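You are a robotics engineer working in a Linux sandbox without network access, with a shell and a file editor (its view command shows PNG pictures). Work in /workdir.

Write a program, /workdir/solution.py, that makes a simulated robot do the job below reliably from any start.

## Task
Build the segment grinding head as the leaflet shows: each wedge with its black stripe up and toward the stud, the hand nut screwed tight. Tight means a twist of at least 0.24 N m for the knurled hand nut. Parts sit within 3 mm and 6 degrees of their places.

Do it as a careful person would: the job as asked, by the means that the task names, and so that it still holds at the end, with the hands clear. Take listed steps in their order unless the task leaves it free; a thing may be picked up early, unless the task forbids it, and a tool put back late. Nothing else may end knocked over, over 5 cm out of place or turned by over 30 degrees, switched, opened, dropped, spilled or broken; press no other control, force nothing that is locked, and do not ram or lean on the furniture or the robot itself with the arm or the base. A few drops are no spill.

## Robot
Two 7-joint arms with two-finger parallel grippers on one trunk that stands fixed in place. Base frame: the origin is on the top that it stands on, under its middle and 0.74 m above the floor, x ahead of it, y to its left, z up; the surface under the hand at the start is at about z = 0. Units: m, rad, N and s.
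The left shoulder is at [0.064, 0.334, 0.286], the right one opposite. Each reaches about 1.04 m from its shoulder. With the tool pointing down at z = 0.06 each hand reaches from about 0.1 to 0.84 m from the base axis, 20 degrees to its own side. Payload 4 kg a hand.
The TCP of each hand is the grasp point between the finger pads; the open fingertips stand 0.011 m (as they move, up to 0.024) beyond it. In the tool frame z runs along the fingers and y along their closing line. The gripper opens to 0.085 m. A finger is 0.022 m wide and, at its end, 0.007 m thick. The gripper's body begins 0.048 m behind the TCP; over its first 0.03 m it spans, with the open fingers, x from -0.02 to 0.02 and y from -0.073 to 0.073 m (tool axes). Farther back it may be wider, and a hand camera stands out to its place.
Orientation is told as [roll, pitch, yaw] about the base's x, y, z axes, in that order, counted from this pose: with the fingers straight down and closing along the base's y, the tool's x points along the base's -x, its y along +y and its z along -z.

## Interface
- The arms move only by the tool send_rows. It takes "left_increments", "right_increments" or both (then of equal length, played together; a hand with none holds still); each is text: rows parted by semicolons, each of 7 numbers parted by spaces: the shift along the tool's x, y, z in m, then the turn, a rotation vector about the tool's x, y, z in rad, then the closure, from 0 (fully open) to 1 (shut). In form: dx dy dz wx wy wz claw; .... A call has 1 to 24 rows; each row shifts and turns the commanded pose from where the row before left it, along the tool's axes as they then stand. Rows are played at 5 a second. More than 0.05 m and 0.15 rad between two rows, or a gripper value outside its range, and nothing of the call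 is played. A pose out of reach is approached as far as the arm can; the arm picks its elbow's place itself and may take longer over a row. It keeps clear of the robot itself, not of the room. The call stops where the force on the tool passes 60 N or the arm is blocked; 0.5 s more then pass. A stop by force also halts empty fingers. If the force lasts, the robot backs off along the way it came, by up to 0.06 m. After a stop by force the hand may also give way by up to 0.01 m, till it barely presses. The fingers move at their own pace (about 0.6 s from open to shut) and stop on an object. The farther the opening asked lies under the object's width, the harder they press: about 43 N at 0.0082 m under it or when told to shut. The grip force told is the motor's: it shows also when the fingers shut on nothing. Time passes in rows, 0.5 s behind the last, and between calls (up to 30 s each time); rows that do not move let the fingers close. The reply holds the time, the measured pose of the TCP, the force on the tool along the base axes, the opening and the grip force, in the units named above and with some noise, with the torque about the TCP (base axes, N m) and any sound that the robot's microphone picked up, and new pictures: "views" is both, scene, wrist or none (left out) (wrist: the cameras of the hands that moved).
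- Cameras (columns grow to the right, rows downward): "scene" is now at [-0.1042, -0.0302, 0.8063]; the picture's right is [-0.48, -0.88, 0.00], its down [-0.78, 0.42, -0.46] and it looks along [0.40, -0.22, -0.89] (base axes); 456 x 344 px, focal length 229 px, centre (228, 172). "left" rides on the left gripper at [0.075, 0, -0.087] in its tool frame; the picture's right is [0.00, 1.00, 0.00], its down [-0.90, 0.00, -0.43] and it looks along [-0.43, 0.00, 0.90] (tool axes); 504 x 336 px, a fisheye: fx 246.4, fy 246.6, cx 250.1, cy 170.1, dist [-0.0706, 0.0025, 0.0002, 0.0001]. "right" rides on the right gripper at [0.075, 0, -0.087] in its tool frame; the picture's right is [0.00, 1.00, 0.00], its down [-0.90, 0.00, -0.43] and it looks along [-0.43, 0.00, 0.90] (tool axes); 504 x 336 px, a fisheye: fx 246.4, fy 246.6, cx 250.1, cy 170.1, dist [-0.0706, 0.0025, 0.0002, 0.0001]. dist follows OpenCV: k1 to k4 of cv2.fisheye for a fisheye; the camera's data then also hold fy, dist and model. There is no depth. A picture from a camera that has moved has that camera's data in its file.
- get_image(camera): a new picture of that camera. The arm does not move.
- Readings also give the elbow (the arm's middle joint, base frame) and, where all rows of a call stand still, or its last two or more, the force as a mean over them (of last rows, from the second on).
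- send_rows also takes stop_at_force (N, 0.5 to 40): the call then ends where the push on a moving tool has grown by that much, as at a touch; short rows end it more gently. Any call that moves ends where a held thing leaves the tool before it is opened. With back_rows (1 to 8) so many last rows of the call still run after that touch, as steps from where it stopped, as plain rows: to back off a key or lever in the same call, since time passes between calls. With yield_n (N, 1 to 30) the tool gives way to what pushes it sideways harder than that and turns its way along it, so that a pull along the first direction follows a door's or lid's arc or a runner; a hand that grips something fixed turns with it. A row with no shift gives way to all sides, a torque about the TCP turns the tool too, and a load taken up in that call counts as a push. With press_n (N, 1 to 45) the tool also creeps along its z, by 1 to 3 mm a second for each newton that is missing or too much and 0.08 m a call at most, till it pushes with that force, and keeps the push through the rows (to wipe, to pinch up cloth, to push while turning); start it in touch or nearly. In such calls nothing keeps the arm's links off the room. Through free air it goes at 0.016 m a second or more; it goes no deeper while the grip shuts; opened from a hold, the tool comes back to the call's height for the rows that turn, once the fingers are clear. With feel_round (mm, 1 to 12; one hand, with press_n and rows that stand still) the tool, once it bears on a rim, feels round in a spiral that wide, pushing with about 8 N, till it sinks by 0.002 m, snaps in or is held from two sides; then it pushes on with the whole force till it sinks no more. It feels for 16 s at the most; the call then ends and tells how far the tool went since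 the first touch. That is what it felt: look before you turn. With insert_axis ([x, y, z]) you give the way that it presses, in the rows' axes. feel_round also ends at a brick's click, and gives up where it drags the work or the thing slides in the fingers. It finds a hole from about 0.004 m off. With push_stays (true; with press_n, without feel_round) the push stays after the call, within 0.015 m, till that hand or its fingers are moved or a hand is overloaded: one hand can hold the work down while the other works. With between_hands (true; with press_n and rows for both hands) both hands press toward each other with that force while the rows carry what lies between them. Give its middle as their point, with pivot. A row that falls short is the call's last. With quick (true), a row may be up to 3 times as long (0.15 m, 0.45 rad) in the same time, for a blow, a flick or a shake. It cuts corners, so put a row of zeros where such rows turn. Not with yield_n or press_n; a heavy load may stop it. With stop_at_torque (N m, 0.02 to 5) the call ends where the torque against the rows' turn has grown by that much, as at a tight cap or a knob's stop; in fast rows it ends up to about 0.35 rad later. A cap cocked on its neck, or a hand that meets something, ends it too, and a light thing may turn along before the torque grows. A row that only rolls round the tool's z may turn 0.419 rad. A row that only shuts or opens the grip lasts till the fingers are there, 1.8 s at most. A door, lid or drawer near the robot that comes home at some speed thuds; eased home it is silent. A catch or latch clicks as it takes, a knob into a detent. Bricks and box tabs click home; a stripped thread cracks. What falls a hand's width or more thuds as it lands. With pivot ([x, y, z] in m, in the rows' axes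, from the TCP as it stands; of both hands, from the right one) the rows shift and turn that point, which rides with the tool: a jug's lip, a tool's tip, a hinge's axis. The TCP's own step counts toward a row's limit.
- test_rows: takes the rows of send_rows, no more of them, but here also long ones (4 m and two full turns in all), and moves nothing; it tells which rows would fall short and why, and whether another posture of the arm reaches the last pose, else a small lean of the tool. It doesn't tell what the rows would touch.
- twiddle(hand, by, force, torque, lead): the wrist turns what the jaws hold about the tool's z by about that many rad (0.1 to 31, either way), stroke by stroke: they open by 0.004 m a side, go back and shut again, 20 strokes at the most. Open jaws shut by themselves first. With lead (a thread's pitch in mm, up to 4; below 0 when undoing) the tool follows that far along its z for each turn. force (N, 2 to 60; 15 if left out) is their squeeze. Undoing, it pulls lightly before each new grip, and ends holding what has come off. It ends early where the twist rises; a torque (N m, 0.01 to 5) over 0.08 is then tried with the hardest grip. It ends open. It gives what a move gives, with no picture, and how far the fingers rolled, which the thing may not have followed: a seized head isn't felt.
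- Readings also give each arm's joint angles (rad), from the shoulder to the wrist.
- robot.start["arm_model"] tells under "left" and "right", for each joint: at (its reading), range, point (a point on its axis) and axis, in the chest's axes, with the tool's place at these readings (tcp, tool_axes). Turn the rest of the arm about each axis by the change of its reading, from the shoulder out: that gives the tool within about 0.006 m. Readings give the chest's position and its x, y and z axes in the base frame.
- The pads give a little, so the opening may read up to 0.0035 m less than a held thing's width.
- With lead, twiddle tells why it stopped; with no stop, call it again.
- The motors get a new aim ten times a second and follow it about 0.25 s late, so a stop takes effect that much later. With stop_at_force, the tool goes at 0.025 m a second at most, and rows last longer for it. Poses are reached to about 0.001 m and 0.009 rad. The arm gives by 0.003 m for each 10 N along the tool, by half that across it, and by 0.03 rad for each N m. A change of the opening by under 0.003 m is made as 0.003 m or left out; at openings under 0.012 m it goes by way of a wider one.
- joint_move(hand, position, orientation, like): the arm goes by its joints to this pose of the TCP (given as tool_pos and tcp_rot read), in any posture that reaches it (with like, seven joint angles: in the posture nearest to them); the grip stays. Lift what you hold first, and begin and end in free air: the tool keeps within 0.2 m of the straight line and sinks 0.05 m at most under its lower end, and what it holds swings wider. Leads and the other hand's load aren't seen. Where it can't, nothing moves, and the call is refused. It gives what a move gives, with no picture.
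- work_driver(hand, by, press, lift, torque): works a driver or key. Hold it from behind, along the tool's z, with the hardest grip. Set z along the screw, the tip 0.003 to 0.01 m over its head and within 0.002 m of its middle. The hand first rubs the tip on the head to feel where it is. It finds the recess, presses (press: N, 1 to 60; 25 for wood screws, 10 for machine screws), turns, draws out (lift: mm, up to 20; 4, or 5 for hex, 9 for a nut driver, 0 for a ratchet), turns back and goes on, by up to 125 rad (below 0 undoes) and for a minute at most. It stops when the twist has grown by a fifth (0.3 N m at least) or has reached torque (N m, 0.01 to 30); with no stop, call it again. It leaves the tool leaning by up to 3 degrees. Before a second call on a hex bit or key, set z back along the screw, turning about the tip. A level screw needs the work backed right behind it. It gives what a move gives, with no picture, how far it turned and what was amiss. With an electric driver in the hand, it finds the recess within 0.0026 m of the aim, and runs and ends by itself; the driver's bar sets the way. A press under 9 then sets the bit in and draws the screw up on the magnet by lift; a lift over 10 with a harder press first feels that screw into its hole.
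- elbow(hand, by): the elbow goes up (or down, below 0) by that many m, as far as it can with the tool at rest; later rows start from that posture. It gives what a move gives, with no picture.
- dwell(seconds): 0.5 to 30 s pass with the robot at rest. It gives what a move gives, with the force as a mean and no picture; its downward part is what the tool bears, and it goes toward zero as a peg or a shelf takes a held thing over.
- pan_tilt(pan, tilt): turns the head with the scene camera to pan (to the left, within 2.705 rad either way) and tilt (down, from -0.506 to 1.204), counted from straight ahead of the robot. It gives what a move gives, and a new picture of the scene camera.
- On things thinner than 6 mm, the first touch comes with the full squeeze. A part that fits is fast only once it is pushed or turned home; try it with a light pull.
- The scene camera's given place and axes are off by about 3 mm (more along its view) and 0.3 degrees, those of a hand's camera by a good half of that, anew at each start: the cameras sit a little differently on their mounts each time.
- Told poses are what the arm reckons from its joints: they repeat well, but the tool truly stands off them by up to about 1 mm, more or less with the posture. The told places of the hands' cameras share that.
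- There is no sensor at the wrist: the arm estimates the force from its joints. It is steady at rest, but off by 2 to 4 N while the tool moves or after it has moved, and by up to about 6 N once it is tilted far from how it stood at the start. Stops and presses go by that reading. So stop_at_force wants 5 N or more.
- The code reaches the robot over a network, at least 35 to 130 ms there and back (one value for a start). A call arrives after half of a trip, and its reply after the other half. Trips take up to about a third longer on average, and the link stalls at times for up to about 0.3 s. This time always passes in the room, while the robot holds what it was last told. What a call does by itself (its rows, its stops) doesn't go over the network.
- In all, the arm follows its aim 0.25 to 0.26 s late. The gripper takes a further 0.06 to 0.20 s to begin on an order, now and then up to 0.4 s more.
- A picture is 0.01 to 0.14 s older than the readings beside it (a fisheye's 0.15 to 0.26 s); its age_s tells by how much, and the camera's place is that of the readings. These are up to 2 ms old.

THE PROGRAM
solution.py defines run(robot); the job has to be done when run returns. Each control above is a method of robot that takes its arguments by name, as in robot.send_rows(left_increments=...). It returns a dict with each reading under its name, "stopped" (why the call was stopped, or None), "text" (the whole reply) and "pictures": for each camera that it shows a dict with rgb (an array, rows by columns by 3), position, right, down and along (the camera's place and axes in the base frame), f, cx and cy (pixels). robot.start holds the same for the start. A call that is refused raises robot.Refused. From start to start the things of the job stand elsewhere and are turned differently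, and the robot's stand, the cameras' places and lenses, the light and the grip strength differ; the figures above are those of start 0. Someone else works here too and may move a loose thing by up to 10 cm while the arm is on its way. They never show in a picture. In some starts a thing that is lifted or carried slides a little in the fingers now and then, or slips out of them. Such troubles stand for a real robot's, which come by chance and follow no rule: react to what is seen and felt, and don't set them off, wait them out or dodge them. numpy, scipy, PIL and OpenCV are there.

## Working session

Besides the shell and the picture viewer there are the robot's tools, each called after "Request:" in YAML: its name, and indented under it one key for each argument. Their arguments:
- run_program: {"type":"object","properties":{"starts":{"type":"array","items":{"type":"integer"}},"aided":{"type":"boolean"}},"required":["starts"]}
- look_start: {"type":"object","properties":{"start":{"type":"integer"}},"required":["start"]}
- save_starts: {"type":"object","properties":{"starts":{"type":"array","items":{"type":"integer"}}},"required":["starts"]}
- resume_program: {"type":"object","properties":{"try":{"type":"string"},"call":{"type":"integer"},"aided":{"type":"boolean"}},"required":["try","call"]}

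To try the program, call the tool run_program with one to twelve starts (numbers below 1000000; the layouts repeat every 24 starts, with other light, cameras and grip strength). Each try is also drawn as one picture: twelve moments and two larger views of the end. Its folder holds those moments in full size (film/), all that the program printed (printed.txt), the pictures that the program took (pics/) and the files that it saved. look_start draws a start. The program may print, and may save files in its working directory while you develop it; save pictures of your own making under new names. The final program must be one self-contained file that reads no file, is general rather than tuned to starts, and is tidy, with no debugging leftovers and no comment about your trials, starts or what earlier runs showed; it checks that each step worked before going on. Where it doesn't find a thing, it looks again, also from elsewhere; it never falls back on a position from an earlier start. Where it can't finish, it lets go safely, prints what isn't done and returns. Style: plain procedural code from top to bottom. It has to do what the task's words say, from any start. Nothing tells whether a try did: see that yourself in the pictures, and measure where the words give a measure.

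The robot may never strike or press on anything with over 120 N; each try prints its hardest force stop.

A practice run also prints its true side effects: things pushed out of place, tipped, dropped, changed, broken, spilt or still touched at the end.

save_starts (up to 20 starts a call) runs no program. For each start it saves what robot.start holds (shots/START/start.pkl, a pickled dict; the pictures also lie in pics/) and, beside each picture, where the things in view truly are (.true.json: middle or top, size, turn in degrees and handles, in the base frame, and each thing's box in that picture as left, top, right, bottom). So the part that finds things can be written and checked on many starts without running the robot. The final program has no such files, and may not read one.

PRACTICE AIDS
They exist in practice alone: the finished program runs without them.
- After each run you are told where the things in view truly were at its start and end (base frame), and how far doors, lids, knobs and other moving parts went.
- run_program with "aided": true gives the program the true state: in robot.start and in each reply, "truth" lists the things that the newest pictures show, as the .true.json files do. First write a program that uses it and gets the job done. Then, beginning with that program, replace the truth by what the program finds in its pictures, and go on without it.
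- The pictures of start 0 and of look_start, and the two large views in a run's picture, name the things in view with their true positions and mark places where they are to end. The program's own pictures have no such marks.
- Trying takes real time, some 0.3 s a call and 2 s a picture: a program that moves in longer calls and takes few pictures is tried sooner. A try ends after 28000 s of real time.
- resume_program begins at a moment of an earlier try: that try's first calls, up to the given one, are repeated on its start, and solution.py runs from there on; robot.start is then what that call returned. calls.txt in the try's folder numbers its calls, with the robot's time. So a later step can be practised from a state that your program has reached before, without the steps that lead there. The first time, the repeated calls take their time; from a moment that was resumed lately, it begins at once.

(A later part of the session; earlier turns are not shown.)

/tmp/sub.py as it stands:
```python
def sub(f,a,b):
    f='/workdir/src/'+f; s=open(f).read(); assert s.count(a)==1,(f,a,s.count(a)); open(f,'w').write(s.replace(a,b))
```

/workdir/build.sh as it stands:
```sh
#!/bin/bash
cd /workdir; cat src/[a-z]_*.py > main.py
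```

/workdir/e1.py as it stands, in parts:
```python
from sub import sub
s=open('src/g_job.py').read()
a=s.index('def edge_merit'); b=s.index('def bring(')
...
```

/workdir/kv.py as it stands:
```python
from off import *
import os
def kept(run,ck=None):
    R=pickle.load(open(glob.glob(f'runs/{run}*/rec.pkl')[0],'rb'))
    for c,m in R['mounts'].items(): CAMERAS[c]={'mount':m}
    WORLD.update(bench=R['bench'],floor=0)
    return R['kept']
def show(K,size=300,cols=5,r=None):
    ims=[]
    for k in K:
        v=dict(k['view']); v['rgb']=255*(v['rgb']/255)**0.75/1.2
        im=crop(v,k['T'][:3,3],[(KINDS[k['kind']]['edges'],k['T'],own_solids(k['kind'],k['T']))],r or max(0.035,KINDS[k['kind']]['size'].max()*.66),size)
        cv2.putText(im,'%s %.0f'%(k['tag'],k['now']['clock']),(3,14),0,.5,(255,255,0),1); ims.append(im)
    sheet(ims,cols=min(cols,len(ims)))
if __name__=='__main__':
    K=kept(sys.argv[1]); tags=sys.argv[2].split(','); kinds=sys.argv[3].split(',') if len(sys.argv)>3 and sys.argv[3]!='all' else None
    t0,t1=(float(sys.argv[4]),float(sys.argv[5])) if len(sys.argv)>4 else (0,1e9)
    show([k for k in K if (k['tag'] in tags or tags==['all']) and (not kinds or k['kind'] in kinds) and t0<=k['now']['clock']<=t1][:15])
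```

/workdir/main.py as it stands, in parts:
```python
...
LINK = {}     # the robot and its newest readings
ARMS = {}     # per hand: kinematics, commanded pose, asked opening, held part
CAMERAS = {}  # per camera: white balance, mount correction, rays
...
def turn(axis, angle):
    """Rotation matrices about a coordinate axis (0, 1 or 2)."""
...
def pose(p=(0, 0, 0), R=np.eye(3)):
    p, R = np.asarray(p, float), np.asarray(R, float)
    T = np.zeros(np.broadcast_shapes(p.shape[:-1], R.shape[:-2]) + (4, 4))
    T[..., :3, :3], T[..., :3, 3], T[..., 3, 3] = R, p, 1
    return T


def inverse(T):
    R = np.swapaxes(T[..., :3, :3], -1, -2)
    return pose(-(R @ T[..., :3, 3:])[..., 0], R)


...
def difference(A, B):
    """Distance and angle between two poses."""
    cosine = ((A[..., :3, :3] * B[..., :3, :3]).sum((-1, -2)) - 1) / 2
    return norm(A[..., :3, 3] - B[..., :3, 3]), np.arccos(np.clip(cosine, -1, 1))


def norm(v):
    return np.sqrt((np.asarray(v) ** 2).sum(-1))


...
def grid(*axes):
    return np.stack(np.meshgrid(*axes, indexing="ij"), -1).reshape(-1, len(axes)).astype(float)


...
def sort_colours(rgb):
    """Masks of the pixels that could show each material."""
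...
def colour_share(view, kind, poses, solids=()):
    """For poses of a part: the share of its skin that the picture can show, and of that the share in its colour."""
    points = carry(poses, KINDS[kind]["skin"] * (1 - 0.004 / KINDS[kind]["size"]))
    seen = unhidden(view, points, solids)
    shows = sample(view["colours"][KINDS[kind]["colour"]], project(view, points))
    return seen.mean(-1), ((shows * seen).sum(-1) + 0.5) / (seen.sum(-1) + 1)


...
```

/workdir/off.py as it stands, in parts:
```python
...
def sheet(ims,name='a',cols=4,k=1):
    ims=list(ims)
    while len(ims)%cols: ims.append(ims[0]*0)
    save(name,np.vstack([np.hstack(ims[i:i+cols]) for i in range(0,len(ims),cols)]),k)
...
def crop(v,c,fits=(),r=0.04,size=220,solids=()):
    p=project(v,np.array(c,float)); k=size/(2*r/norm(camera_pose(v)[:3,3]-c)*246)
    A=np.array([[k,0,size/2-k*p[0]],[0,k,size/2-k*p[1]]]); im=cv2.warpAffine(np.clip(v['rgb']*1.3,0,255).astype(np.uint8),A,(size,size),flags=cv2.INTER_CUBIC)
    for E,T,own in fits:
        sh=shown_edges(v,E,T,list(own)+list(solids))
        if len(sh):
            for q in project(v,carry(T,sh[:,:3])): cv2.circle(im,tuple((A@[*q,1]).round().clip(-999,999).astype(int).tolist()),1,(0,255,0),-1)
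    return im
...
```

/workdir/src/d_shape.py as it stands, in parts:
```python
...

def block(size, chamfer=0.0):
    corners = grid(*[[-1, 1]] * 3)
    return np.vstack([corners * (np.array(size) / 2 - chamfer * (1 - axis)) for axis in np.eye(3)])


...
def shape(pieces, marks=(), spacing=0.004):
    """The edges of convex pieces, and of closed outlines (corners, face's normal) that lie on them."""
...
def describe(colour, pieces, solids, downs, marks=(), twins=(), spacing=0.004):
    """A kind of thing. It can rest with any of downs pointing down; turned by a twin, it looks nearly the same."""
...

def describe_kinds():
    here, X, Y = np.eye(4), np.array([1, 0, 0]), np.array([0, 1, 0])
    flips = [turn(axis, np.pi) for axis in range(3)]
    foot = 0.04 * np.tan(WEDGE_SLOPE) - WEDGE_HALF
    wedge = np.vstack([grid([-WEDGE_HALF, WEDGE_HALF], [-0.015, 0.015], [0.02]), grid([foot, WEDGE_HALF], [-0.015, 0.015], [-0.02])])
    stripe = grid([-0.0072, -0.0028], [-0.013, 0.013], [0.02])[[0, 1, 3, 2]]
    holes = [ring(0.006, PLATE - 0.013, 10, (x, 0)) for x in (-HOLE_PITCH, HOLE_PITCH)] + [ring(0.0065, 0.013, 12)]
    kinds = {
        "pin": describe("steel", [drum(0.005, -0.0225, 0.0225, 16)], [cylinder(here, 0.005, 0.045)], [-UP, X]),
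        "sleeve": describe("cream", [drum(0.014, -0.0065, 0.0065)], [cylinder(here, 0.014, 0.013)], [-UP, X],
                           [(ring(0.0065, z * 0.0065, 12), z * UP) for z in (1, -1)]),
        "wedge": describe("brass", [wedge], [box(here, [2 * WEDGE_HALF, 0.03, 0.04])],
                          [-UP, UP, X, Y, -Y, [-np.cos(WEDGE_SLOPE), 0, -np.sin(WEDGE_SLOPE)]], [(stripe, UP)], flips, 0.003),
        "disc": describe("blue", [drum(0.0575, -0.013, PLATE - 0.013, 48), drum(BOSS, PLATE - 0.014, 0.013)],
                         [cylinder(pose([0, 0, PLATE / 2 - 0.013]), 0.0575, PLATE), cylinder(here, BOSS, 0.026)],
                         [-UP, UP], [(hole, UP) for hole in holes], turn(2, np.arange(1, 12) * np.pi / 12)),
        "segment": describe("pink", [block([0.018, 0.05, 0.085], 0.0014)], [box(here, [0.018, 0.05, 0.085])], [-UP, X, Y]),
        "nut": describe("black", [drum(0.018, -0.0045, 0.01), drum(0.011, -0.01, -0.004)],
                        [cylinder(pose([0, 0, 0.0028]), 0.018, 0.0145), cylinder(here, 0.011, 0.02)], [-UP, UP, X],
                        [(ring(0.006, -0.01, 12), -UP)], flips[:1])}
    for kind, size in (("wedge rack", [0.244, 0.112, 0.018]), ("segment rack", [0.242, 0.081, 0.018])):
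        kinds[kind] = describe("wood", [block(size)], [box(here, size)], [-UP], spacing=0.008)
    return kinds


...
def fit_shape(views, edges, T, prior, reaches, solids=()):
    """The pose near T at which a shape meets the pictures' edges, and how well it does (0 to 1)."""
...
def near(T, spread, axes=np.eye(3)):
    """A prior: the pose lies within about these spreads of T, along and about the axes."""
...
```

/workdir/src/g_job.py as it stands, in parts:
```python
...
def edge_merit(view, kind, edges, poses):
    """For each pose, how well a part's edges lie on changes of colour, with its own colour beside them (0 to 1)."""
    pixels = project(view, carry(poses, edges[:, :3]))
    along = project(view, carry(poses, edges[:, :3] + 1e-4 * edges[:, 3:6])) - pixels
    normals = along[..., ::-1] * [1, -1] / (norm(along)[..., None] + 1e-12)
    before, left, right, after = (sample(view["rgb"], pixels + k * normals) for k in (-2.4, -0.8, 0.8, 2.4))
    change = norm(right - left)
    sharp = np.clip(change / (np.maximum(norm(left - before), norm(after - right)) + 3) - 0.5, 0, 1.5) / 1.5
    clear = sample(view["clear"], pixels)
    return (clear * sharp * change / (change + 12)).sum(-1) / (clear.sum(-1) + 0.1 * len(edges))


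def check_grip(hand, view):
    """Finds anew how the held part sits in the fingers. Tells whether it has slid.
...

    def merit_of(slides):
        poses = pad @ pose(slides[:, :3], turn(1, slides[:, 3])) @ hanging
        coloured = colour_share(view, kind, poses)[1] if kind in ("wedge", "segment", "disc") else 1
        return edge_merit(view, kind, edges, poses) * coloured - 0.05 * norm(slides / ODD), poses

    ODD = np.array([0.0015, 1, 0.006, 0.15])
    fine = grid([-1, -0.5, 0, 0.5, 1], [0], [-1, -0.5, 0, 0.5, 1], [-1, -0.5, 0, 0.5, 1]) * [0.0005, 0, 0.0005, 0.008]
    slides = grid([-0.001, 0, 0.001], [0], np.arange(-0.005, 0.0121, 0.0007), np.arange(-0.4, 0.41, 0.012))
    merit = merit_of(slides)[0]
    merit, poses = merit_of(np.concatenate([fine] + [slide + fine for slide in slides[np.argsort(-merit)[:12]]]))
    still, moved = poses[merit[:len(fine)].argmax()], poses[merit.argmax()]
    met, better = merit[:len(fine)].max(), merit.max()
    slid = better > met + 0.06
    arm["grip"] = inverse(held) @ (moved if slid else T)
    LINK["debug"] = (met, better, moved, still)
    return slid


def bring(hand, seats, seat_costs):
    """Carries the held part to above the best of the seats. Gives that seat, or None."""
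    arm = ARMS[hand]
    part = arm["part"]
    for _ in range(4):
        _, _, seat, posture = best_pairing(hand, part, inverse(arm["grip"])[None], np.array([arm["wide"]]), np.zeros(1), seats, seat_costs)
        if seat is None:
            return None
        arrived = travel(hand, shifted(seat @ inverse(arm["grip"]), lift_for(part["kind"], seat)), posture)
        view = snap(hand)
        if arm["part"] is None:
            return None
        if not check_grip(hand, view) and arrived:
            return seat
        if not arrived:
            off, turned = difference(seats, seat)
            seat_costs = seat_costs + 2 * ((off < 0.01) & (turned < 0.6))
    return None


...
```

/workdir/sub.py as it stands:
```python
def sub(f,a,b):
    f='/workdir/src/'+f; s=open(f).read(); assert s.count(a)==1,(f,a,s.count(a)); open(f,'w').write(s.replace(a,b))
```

```bash
cd /workdir; cat > t8.py <<'E'
from kv import *
def test(run,kinds=None,verbose=True):
    K=kept(run); out=[]; lastT=None; last=None; n=0
    for k in K:
        if k['tag'] not in('held','slid') or (kinds and k['kind'] not in kinds): continue
        v=k['view']; v['colours']=sort_colours(v['rgb']); h=v['camera']
        g=inverse(v['tool'])@k['T0']
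        n=n+1 if last is not None and difference(g,last)[0]<.0015 and difference(g,last)[1]<.02 else 0
        last=g
        if n>=4: continue
        ARMS[h]={'part':{'kind':k['kind']},'grip':g,'wide':k['wide']}
        t=time.time(); r=M.check_grip(h,v); met,better,moved,still=LINK['debug']; T=v['tool']@ARMS[h]['grip']
        if k['true']:
            c,y,tilt=min(k['true'],key=lambda x:norm(np.array(x[0])-T[:3,3]))
            if norm(c-T[:3,3])>.03: c=None
        else: c=None
        f=lambda T:'%s %4.1f'%(' '.join('%5.1f'%x for x in (c-T[:3,3])*1000),np.degrees(np.arccos(min(1,abs(T[2,2]))))-min(tilt,180-tilt)) if c is not None else ' '.join('%5.1f'%x for x in (k['T0']-T)[:3,3]*1000)
        bad=c is not None and norm(c-k['T0'][:3,3])>.0023
        if r or bad or verbose: print('%4.0f %-7s w%2.0f %s %.2f %.2f | nominal %s | moved %s | tt %2.0f'%(k['now']['clock'],k['kind'],k['wide']*1000,'SLID' if r else '    ',met,better,f(k['T0']),f(moved),np.degrees(np.arccos(min(1,-v['tool'][2,2])))))
        out.append(dict(k,T=moved))
    return out
if __name__=='__main__':
    o=test(sys.argv[1],sys.argv[2].split(',') if len(sys.argv)>2 and sys.argv[2]!='all' else None,len(sys.argv)>3); show(o[:20])
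E
python - <<'E'
from sub import sub
sub('g_job.py','''np.clip(change / (np.maximum(norm(left - before), norm(after - right)) + 3) - 0.5, 0, 1.5) / 1.5''','''np.clip(change / (np.maximum(norm(left - before), norm(after - right)) + 2) - 0.6, 0, 1)''')
sub('g_job.py','slid = better > met + 0.06','slid = better > 1.15 * met + 0.03')
E
./build.sh; python t8.py 014_start4 | cut -c1-150;  python t8.py 014_start0 | cut -c1-150
```

```text
 255 wedge   w30 SLID 0.17 0.42 | nominal   1.2  -0.3  -3.4 -0.5 | moved   1.2   0.3   0.4  0.8 | tt  0
 257 wedge   w30 SLID 0.23 0.47 | nominal   0.8   0.3  -3.3 -0.6 | moved   0.7   1.4   0.3  0.8 | tt  0
 269 wedge   w30 SLID 0.25 0.49 | nominal   0.7  -0.2  -2.9  0.3 | moved   0.7   0.8   0.6  1.1 | tt  0
 346 wedge   w30 SLID 0.19 0.46 | nominal   0.1  -0.1  -1.6  0.1 | moved  -1.8  -1.1   1.7  9.9 | tt 45
 348 wedge   w30 SLID 0.18 0.45 | nominal   0.1   0.0  -1.1  0.2 | moved   0.2   0.1   0.8  1.3 | tt 45
 374 wedge   w30 SLID 0.38 0.50 | nominal  -0.0   1.4   0.8  0.1 | moved  -0.0   0.7   0.5  3.3 | tt 45
 376 wedge   w30 SLID 0.39 0.50 | nominal   0.1   0.3   0.2  0.1 | moved   0.1  -0.4   0.1  3.7 | tt 45
 427 wedge   w14 SLID 0.35 0.49 | nominal  -0.1   0.3  -0.5 -2.8 | moved  -0.7  -0.5   0.9 -1.5 | tt 30
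 433 wedge   w14 SLID 0.32 0.48 | nominal  -0.2   0.0   0.1 -2.6 | moved  -0.5  -0.4   1.2 -1.3 | tt 31
 457 wedge   w14 SLID 0.02 0.34 | nominal  -1.6  -2.9  -0.5 -12.9 | moved   0.4   0.5  -1.0 -4.7 | tt 30
 646 wedge   w30 SLID 0.39 0.51 | nominal  -0.1   0.5  -0.3  0.1 | moved   1.4  -0.3   1.5  1.0 | tt  0
 679 disc    w38 SLID 0.10 0.21 | nominal   1.1  -0.4  -2.9  0.2 | moved   1.3   0.1  -0.4  0.2 | tt  0
 681 disc    w38 SLID 0.12 0.21 | nominal   0.9   0.8  -2.8  0.2 | moved   0.9   0.8  -0.3  0.2 | tt  0
 699 disc    w38 SLID 0.10 0.22 | nominal   1.0   0.3  -2.7  0.2 | moved   1.1   0.7  -0.4  0.2 | tt  0
 801 segment w18 SLID 0.16 0.23 | nominal   0.8  -0.1  -4.8 -2.8 | moved  -0.5   2.2   0.4  3.2 | tt 30
 803 segment w18 SLID 0.15 0.24 | nominal   0.7  -0.1  -5.1 -2.7 | moved   0.2   0.6  -0.6  0.6 | tt 30
 809 segment w18      0.21 0.26 | nominal   1.2   0.1  -5.5 -1.8 | moved   2.5  -2.0   1.7  0.7 | tt 30
 832 segment w18      0.20 0.22 | nominal   2.0  -2.8  -5.2 -5.6 | moved   0.9  -0.8   1.2 -2.3 | tt 30
1085 segment w18 SLID 0.22 0.28 | nominal   0.5  -0.6   0.5 -0.8 | moved   0.4  -0.6  -1.2  0.3 | tt 15
1110 segment w50 SLID 0.06 0.16 | nominal   0.9  -0.7  -4.0  0.4 | moved   0.1  -0.3   0.1  1.9 | tt  0
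1112 segment w50 SLID 0.09 0.24 | nominal   0.7   0.3  -3.7  0.2 | moved  -0.1   0.7  -0.8  0.2 | tt  0
1122 segment w50 SLID 0.13 0.21 | nominal   0.5   0.1  -3.6  0.2 | moved   0.1   0.3   0.1  0.2 | tt  0
1132 segment w50 SLID 0.14 0.22 | nominal   0.8   0.3  -3.5  0.1 | moved   0.4   0.6  -1.1  0.6 | tt  0
1326 segment w18 SLID 0.01 0.31 | nominal   1.3   1.5  -5.8 -1.8 | moved   1.7   0.8   0.1 -0.1 | tt 30
1332 segment w18 SLID 0.01 0.28 | nominal   1.4   2.1  -5.3 -2.5 | moved   1.7   1.4   0.7 -0.6 | tt 30
1342 segment w18 SLID 0.01 0.29 | nominal   1.3   0.9  -5.4 -0.5 | moved   1.5   0.6   0.1 -0.0 | tt 29
 202 wedge   w30 SLID 0.36 0.45 | nominal   0.3   0.2  -0.2  0.1 | moved   0.8  -0.1  -1.5  1.9 | tt 15
 303 wedge   w30 SLID 0.06 0.32 | nominal  -0.9   0.8  -0.5  0.5 | moved   0.3   0.1  -1.6  2.8 | tt  0
 305 wedge   w30 SLID 0.04 0.39 | nominal  -0.6   0.2   0.2  0.5 | moved  -0.9   0.4  -1.1  3.5 | tt  0
```

```bash
cd /workdir; cat > t9.py <<'E'
from kv import *
ims=[]
for run,ts in (('014_start4',(374,376,646,233)),('014_start0',(202,303,305,328))):
  K=kept(run)
  for k in K:
    if k['tag'] in('held','slid') and k['kind']=='wedge' and int(round(k['now']['clock'])) in ts:
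        v=dict(k['view']); v['clear']=np.ones_like(v['clear']); v['rgb']=255*(v['rgb']/255)**0.75/1.2
        im=crop(v,k['T0'][:3,3],[(KINDS['wedge']['edges'],k['T0'],[])],.028,380); cv2.putText(im,'%.0f'%k['now']['clock'],(3,14),0,.5,(255,255,0),1); ims.append(im)
sheet(ims,cols=4)
E
python t9.py
```

```text
(no output)
```

View /workdir/view/a.png

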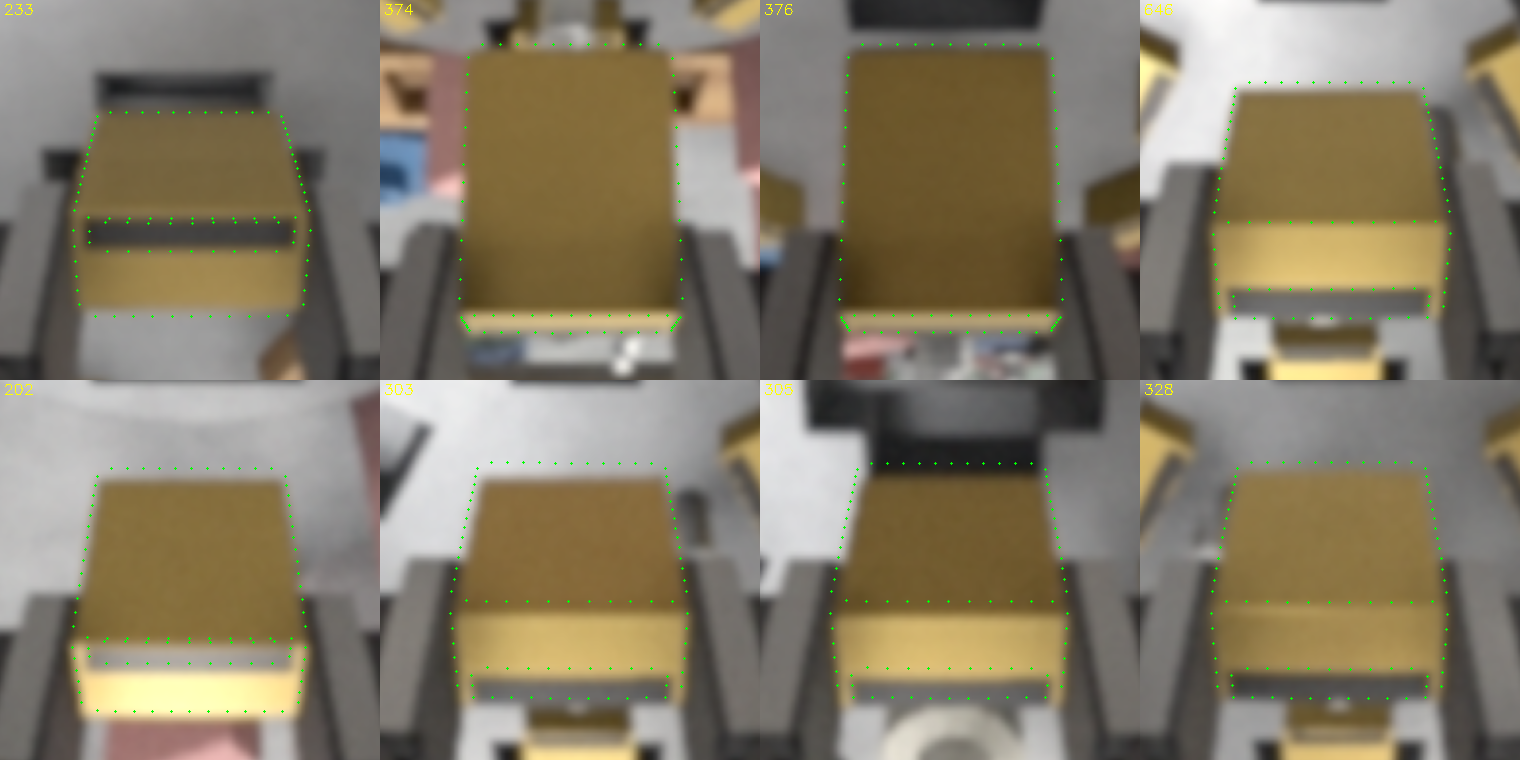

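```bash
cd /workdir; cat > t9.py <<'E'
from kv import *
ims=[]
for run,ts in (('014_start4',(398,401,425,433)),):
  K=kept(run)
  for k in K:
    if k['tag'] in('held','slid') and k['kind']=='wedge' and int(round(k['now']['clock'])) in ts:
        v=dict(k['view']); v['clear']=np.ones_like(v['clear']); v['rgb']=255*(v['rgb']/255)**0.75/1.2
        im=crop(v,k['T0'][:3,3],[(KINDS['wedge']['edges'],k['T0'],[])],.028,380); cv2.putText(im,'%.0f'%k['now']['clock'],(3,14),0,.5,(255,255,0),1); ims.append(im)
  for k in K:
    if k['tag']=='pick' and k['kind']=='wedge':
        v=dict(k['view']); v['clear']=np.ones_like(v['clear']); v['rgb']=255*(v['rgb']/255)**0.75/1.2
        im=crop(v,k['T'][:3,3],[(KINDS['wedge']['edges'],k['T'],[])],.03,380); cv2.putText(im,'pick %.0f'%k['now']['clock'],(3,14),0,.5,(255,255,0),1); ims.append(im)
sheet(ims[:12],cols=4)
E
python t9.py; cat t7.py | head -50
```

```text
from off import *
def fit_param(views,T,make,p0,solids,own=lambda T:[]):
    "fit x,y and shape numbers"
    x=np.zeros(2+len(p0))
    for reach in [2.5,2,1.5,1.5,1.2,1.2]:
        def E(x): return make(np.array(p0)+x[2:])
        Tx=shifted(T,[x[0],x[1],0]); e0=E(x); ms=[]
        for v in views:
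            e=np.c_[e0,np.arange(len(e0))]
            sight=carry(inverse(Tx),camera_pose(v)[None,:3,3])-e0[:,:3]; sight/=norm(sight)[:,None]
            a,b=(e0[:,6:9]*sight).sum(1),(e0[:,9:]*sight).sum(1)
            k=np.flatnonzero(((a*b<0)|(np.minimum(a,b)>.12))&unhidden(v,carry(Tx,e0[:,:3]),solids+v['arms']+own(Tx)))
            if len(k)<5: continue
            px,n=picture_normals(v,carry(Tx,e0[k,:3]),e0[k,3:6]@Tx[:3,:3].T,camera_pose(v)); o,th=edge_offsets(v,px,n,reach); ms.append((v,k[th],(px+o[:,None]*n)[th],n[th]))
        def miss(x):
            P=carry(shifted(T,[x[0],x[1],0]),E(x)[:,:3]); return np.concatenate([((project(v,P[k])-t)*n).sum(1) for v,k,t,n in ms])
        m=miss(x); J=np.stack([(miss(x+s)-m)/1e-5 for s in 1e-5*np.eye(len(x))],1); st=0*x
        for _ in range(4):
            w=1/(1+((m+J@st)/(.3*reach))**2); st=-np.linalg.solve((J.T*w)@J+1e4*np.eye(len(x)),(J.T*w)@m)
        x=x+st
    return (np.array(p0)+x[2:])*1000,x[:2]*1000,np.median(abs(m))
def circ(r,z,n1,n2,N=48,c=(0,0)):
    a=np.arange(N)*2*np.pi/N; u=np.c_[np.cos(a),np.sin(a),0*a]; t=np.c_[-np.sin(a),np.cos(a),0*a]
    return np.c_[r*u+[*c,z],t,n1[0]*u+n1[1]*UP,n2[0]*u+n2[1]*UP]
if __name__=='__main__':
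  for run in ['009_start0','009_start6','010_start2','010_start3','010_start1','010_start5']:
    R,V=world(run)
    for kind in ('nut','disc'):
        p=[p for p in WORLD['parts'] if p['kind']==kind][0]; P=p['pose']; vs=nearest(V[3:],P[:3,3],6); T=P.copy(); T[2,3]=0; S=part_solids([p])+head_solids()
        if kind=='nut': print(run,kind,fit_param(vs,T,lambda q:np.vstack([circ(q[0],q[1],(0,1),(1,0)),circ(.018,q[2],(0,-1),(1,0))]),[.0175,.019,.004],S))
        else: print(run,kind,fit_param(vs,T,lambda q:np.vstack([circ(q[0],q[1],(0,1),(1,0),96),circ(q[0],0,(0,-1),(1,0),96),circ(q[2],q[3],(0,1),(1,0))]+[circ(q[4],q[5],(0,1),(0,1),16,(s,0)) for s in(.032,-.032)]),[.0575,.006,.019,.026,.006,.006],S,lambda T:solids_of('disc',shifted(T,.013*UP))))
```

View /workdir/view/a.png

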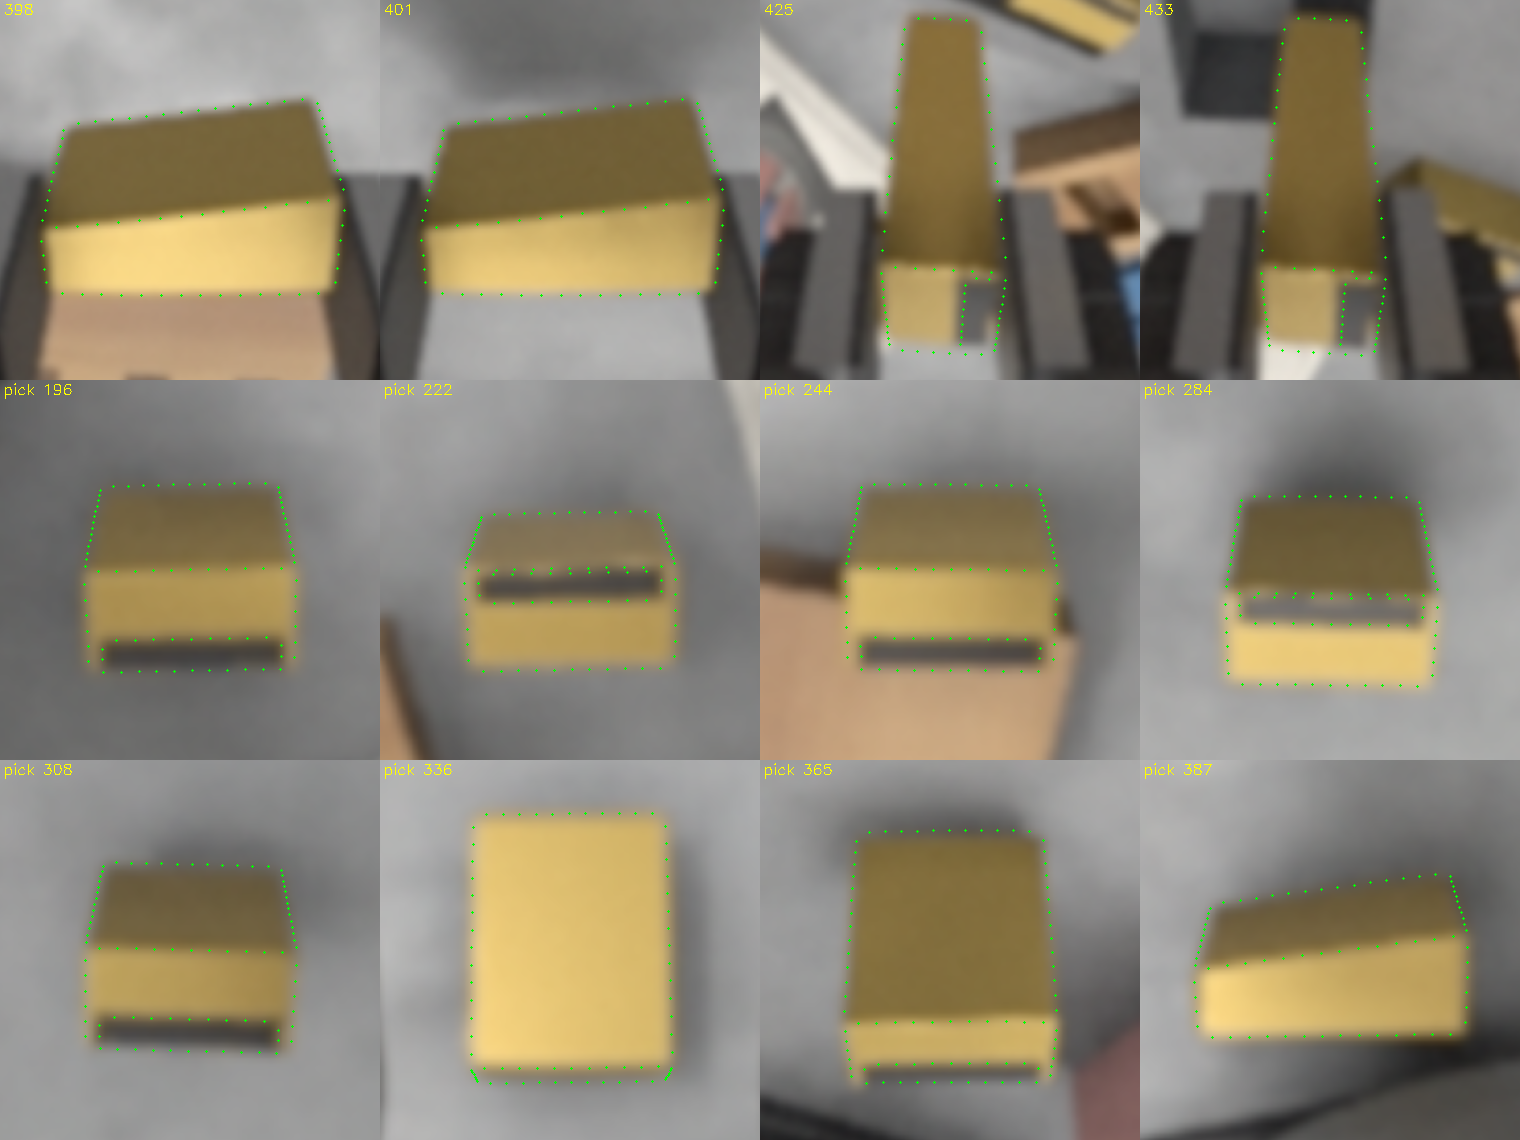

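```bash
cd /workdir; python - <<'E'
from sub import sub
sub('d_shape.py','''def block(size, chamfer=0.0):
    corners = grid(*[[-1, 1]] * 3)
    return np.vstack([corners * (np.array(size) / 2 - chamfer * (1 - axis)) for axis in np.eye(3)])
''','''def block(size):
    return grid(*[[-1, 1]] * 3) * size / 2


def chamfered(corners, chamfer):
    return np.vstack([corners - np.sign(corners) * chamfer * (1 - axis) for axis in np.eye(3)])
''')
sub('d_shape.py','[block([0.018, 0.05, 0.085], 0.0014)]','[chamfered(block([0.018, 0.05, 0.085]), 0.0014)]')
sub('d_shape.py','describe("brass", [wedge],','describe("brass", [chamfered(wedge, CH)],')
sub('d_shape.py','def describe_kinds():','def describe_kinds(CH=0.0008):')
E
./build.sh; cat > t9.py <<'E'
from kv import *
KK=[]
for run in ('014_start4','014_start0'):
  K=kept(run); KK.append((dict(CAMERAS),[k for k in K if k['kind']=='wedge' and (k['tag']=='pick' or k['tag']=='held' and k['wide']>.02 and not (run[-1]=='4' and 250<k['now']['clock']<350))]))
for ch in (0.0001,0.0005,0.0008,0.0011,0.0014,.0018):
    E=describe_kinds(ch)['wedge']['edges']; r=[]
    for C,K in KK:
        CAMERAS.update(C)
        for k in K:
            v=dict(k['view']); v['clear']=np.ones_like(v['clear']); T=k.get('T0',k['T'])
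            F,met=fit_shape([v],E,T,near(T,[.001,.001,1e-4,.002,.002,.02]),[3,2,1.5,1.5])
            G,met2=fit_shape([v],E,F,near(T,[.002,.002,.002,.05,.05,.05]),[1.5,1.5,1.5])
            r.append([met,met2,(G-F)[2,3]*1000,np.degrees(difference(F,G)[1])])
    print(ch,np.mean(r,0),np.std(r,0))
E
python t9.py
```

```text
0.0001 [ 0.725  0.793 -0.478  0.961] [0.119 0.13  0.602 0.579]
0.0005 [ 0.723  0.759 -0.123  0.755] [0.119 0.122 0.521 0.39 ]
0.0008 [0.698 0.74  0.194 0.744] [0.127 0.119 0.534 0.441]
0.0011 [0.631 0.687 0.469 0.819] [0.146 0.126 0.602 0.493]
0.0014 [0.578 0.639 0.586 0.839] [0.16  0.144 0.66  0.595]
0.0018 [0.491 0.562 0.803 1.086] [0.139 0.133 0.609 0.748]
```

```bash
cd /workdir; python - <<'E'
from sub import sub
sub('d_shape.py','chamfered(wedge, CH)','chamfered(wedge, 0.0006)')
sub('d_shape.py','def describe_kinds(CH=0.0008):','def describe_kinds():')
E
./build.sh; cat > t9.py <<'E'
from kv import *
KK=[]
for run in ('014_start4','014_start0'):
  K=kept(run); KK.append((dict(CAMERAS),[k for k in K if k['kind']=='segment' and (k['tag']=='pick' or k['tag']=='held' and not (run[-1]=='4' and 790<k['now']['clock']))]))
for ch in (0.0001,0.0005,0.0008,0.0011,0.0014,.0018):
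    E=shape([chamfered(block([.018,.05,.085]),ch)]); r=[]
    for C,K in KK:
        CAMERAS.update(C)
        for k in K:
            v=dict(k['view']); v['clear']=np.ones_like(v['clear']) if k['tag']=='held' else v['clear']; T=k.get('T0',k['T'])
            F,met=fit_shape([v],E,T,near(T,[.001,.001,1e-4,.002,.002,.02]),[3,2,1.5,1.5])
            G,met2=fit_shape([v],E,F,near(T,[.002,.002,.002,.05,.05,.05]),[1.5,1.5,1.5])
            r.append([met,met2,(G-F)[2,3]*1000,np.degrees(difference(F,G)[1])])
    print(ch,np.mean(r,0),np.std(r,0))
E
python t9.py; python t8.py 014_start4 wedge| cut -c1-150;  python t8.py 014_start0 | cut -c1-150
```

```text
0.0001 [ 0.612  0.731 -0.478  0.87 ] [0.125 0.124 0.69  0.476]
0.0005 [ 0.617  0.695 -0.281  0.846] [0.116 0.116 0.481 0.389]
0.0008 [0.625 0.682 0.044 0.718] [0.115 0.115 0.491 0.274]
0.0011 [0.592 0.632 0.325 0.662] [0.164 0.157 0.47  0.316]
0.0014 [0.581 0.624 0.618 0.576] [0.154 0.14  0.531 0.303]
0.0018 [0.493 0.564 1.233 0.613] [0.128 0.116 0.548 0.28 ]
 255 wedge   w30 SLID 0.10 0.33 | nominal   1.2  -0.3  -3.4 -0.5 | moved   1.2  -0.1  -0.5  0.1 | tt  0
 257 wedge   w30 SLID 0.13 0.34 | nominal   0.8   0.3  -3.3 -0.6 | moved   0.7   0.5  -1.3  0.3 | tt  0
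 269 wedge   w30 SLID 0.17 0.37 | nominal   0.7  -0.2  -2.9  0.3 | moved   0.7  -0.1  -0.8  0.8 | tt  0
 346 wedge   w30 SLID 0.11 0.46 | nominal   0.1  -0.1  -1.6  0.1 | moved  -2.6  -1.6   1.4 10.4 | tt 45
 348 wedge   w30 SLID 0.15 0.43 | nominal   0.1   0.0  -1.1  0.2 | moved  -2.6  -1.5   1.5 10.9 | tt 45
 374 wedge   w30 SLID 0.34 0.46 | nominal  -0.0   1.4   0.8  0.1 | moved  -0.0   4.2   2.2 10.2 | tt 45
 376 wedge   w30 SLID 0.37 0.50 | nominal   0.1   0.3   0.2  0.1 | moved   0.1   2.2   1.8  9.6 | tt 45
 457 wedge   w14 SLID 0.02 0.25 | nominal  -1.6  -2.9  -0.5 -12.9 | moved  -0.4  -0.6   0.8 -1.8 | tt 30
 646 wedge   w30 SLID 0.31 0.42 | nominal  -0.1   0.5  -0.3  0.1 | moved   0.2   0.3  -0.2  1.7 | tt  0
 202 wedge   w30 SLID 0.23 0.40 | nominal   0.3   0.2  -0.2  0.1 | moved   1.4  -0.4  -0.7  0.1 | tt 15
 303 wedge   w30 SLID 0.04 0.37 | nominal  -0.9   0.8  -0.5  0.5 | moved   0.1   0.2  -1.8  1.9 | tt  0
 305 wedge   w30 SLID 0.00 0.37 | nominal  -0.6   0.2   0.2  0.5 | moved   0.1  -0.2  -1.8  1.4 | tt  0
```

```bash
cd /workdir; python - <<'E'
from sub import sub
sub('d_shape.py','0.085]), 0.0014)]','0.085]), 0.0008)]')
s=open('src/g_job.py').read()
a=s.index('    def merit_of(slides):'); b=s.index('def bring(')
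new='''    def merit_of(slides):
        poses = pad @ pose(slides[:, :3], turn(1, slides[:, 3])) @ hanging
        coloured = colour_share(view, kind, poses)[1] if kind in ("wedge", "segment", "disc") else 1
        odd = norm(slides / [0.0015, 1, 0.007, 0.06])
        return edge_merit(view, kind, edges, poses) * coloured - 0.03 * odd * (1 + odd / 2), poses

    fine = grid(*[[-1, -0.5, 0, 0.5, 1]] * 3)[:, [0, 0, 1, 2]] * [0.0005, 0, 0.0005, 0.008]
    slides = grid([-0.001, 0, 0.001], [0], np.arange(-0.005, 0.0121, 0.0007), np.arange(-12, 13) * 0.012)
    merit = merit_of(slides)[0]
    merit, poses = merit_of(np.concatenate([fine] + [slide + fine for slide in slides[np.argsort(-merit)[:12]]]))
    still, moved = poses[merit[:len(fine)].argmax()], poses[merit.argmax()]
    met, better = merit[:len(fine)].max(), merit.max()
    slid = better > 1.15 * met + 0.03
    arm["grip"] = inverse(held) @ (moved if slid else T)
    LINK["debug"] = (met, better, moved, still)
    return slid


'''
open('src/g_job.py','w').write(s[:a]+new+s[b:])
E
./build.sh; python t8.py 014_start4 | cut -c1-150;  python t8.py 014_start0 | cut -c1-150; python t8.py 014_start4 pin,sleeve,nut v| cut -c1-150
```

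```text
 255 wedge   w30 SLID 0.10 0.33 | nominal   1.2  -0.3  -3.4 -0.5 | moved   1.2  -0.2  -0.5 -0.1 | tt  0
 257 wedge   w30 SLID 0.14 0.34 | nominal   0.8   0.3  -3.3 -0.6 | moved   0.7   0.5  -1.3  0.3 | tt  0
 269 wedge   w30 SLID 0.17 0.38 | nominal   0.7  -0.2  -2.9  0.3 | moved   0.7  -0.1  -0.8  0.8 | tt  0
 346 wedge   w30 SLID 0.11 0.42 | nominal   0.1  -0.1  -1.6  0.1 | moved   0.4   0.1   0.5  1.0 | tt 45
 348 wedge   w30 SLID 0.16 0.40 | nominal   0.1   0.0  -1.1  0.2 | moved   0.0  -0.0   0.6  1.3 | tt 45
 457 wedge   w14 SLID 0.02 0.13 | nominal  -1.6  -2.9  -0.5 -12.9 | moved  -2.5  -3.9   4.2 -12.3 | tt 30
 646 wedge   w30 SLID 0.31 0.41 | nominal  -0.1   0.5  -0.3  0.1 | moved   0.4   0.2   0.1  1.4 | tt  0
 679 disc    w38 SLID 0.10 0.22 | nominal   1.1  -0.4  -2.9  0.2 | moved   1.3   0.1  -0.4  0.2 | tt  0
 681 disc    w38 SLID 0.12 0.22 | nominal   0.9   0.8  -2.8  0.2 | moved   0.9   0.8  -0.1  0.2 | tt  0
 699 disc    w38 SLID 0.10 0.23 | nominal   1.0   0.3  -2.7  0.2 | moved   1.1   0.7  -0.4  0.2 | tt  0
 758 segment w50 SLID 0.18 0.26 | nominal   0.4   0.0  -0.0  0.3 | moved   1.0   0.4  -0.1  1.4 | tt 14
 778 segment w18 SLID 0.29 0.38 | nominal   0.0  -0.5   0.3  0.1 | moved   1.4  -0.5   0.5  0.3 | tt 15
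 801 segment w18 SLID 0.22 0.40 | nominal   0.8  -0.1  -4.8 -2.8 | moved   1.2  -0.9   3.7 -2.7 | tt 30
 803 segment w18      0.36 0.42 | nominal   0.7  -0.1  -5.1 -2.7 | moved   1.1  -1.0   2.7 -2.6 | tt 30
 809 segment w18 SLID 0.24 0.45 | nominal   1.2   0.1  -5.5 -1.8 | moved   1.9  -0.9   2.9 -1.1 | tt 30
 832 segment w18 SLID 0.08 0.43 | nominal   2.0  -2.8  -5.2 -5.6 | moved   1.8  -2.6   2.3 -5.5 | tt 30
1085 segment w18 SLID 0.28 0.39 | nominal   0.5  -0.6   0.5 -0.8 | moved   0.1  -0.6  -1.0 -0.9 | tt 15
1110 segment w50 SLID 0.07 0.16 | nominal   0.9  -0.7  -4.0  0.4 | moved   0.7  -0.7   0.3  0.2 | tt  0
1112 segment w50 SLID 0.13 0.26 | nominal   0.7   0.3  -3.7  0.2 | moved   0.2   0.6  -0.1  0.4 | tt  0
1122 segment w50 SLID 0.14 0.24 | nominal   0.5   0.1  -3.6  0.2 | moved   0.3   0.2   0.3  0.6 | tt  0
1132 segment w50 SLID 0.15 0.26 | nominal   0.8   0.3  -3.5  0.1 | moved   0.7   0.4  -0.4  1.0 | tt  0
1326 segment w18 SLID 0.02 0.36 | nominal   1.3   1.5  -5.8 -1.8 | moved   1.2   1.7   0.6  0.4 | tt 30
1332 segment w18 SLID 0.01 0.34 | nominal   1.4   2.1  -5.3 -2.5 | moved   1.4   1.9   0.9 -0.3 | tt 30
1342 segment w18 SLID 0.01 0.34 | nominal   1.3   0.9  -5.4 -0.5 | moved   1.0   1.4   0.6  0.2 | tt 29
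 202 wedge   w30 SLID 0.23 0.41 | nominal   0.3   0.2  -0.2  0.1 | moved   1.4  -0.4  -0.7  0.1 | tt 15
 303 wedge   w30 SLID 0.04 0.37 | nominal  -0.9   0.8  -0.5  0.5 | moved   0.1   0.2  -1.8  1.9 | tt  0
 305 wedge   w30 SLID 0.00 0.37 | nominal  -0.6   0.2   0.2  0.5 | moved   0.1  -0.2  -1.8  1.4 | tt  0
 400 segment w18 SLID 0.30 0.38 | nominal  -0.3   0.5   0.5  0.2 | moved   0.0   0.0   0.3  1.2 | tt 15
 510 segment w18 SLID 0.15 0.21 | nominal  -0.2   1.2  -0.2  0.3 | moved   0.2   0.5  -0.4  1.4 | tt 16
 512 segment w18 SLID 0.15 0.22 | nominal  -0.4   0.8   0.5  0.2 | moved  -0.1   0.3  -0.2  1.3 | tt 15
 110 pin     w10      0.10 0.11 | nominal   1.1   0.1   0.1  0.1 | moved   0.9   0.7   0.9  0.9 | tt  0
 112 pin     w10      0.24 0.24 | nominal   1.3  -0.4   0.3  0.1 | moved   1.2  -0.1   0.2  0.6 | tt  0
 130 pin     w10      0.17 0.18 | nominal   1.2  -0.8  -0.4  0.1 | moved   1.2  -0.5  -0.7  1.3 | tt  0
 132 pin     w10      0.20 0.20 | nominal   1.3   0.0  -0.4  0.1 | moved   1.2   0.3  -0.9  0.6 | tt  0
 163 sleeve  w28      0.30 0.30 | nominal   1.3  -0.1  -0.3  0.4 | moved   1.1  -0.3  -0.1  0.2 | tt  0
 164 sleeve  w28      0.33 0.36 | nominal   1.4  -0.2   0.1  0.4 | moved   0.8  -0.9  -1.6  0.5 | tt  0
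1532 nut     w36      0.23 0.23 | nominal   0.0   0.0   0.0 | moved   0.0  -0.0  -0.3 | tt  0
1534 nut     w36      0.15 0.15 | nominal   0.0   0.0   0.0 | moved   0.0  -0.0  -0.3 | tt  0
```

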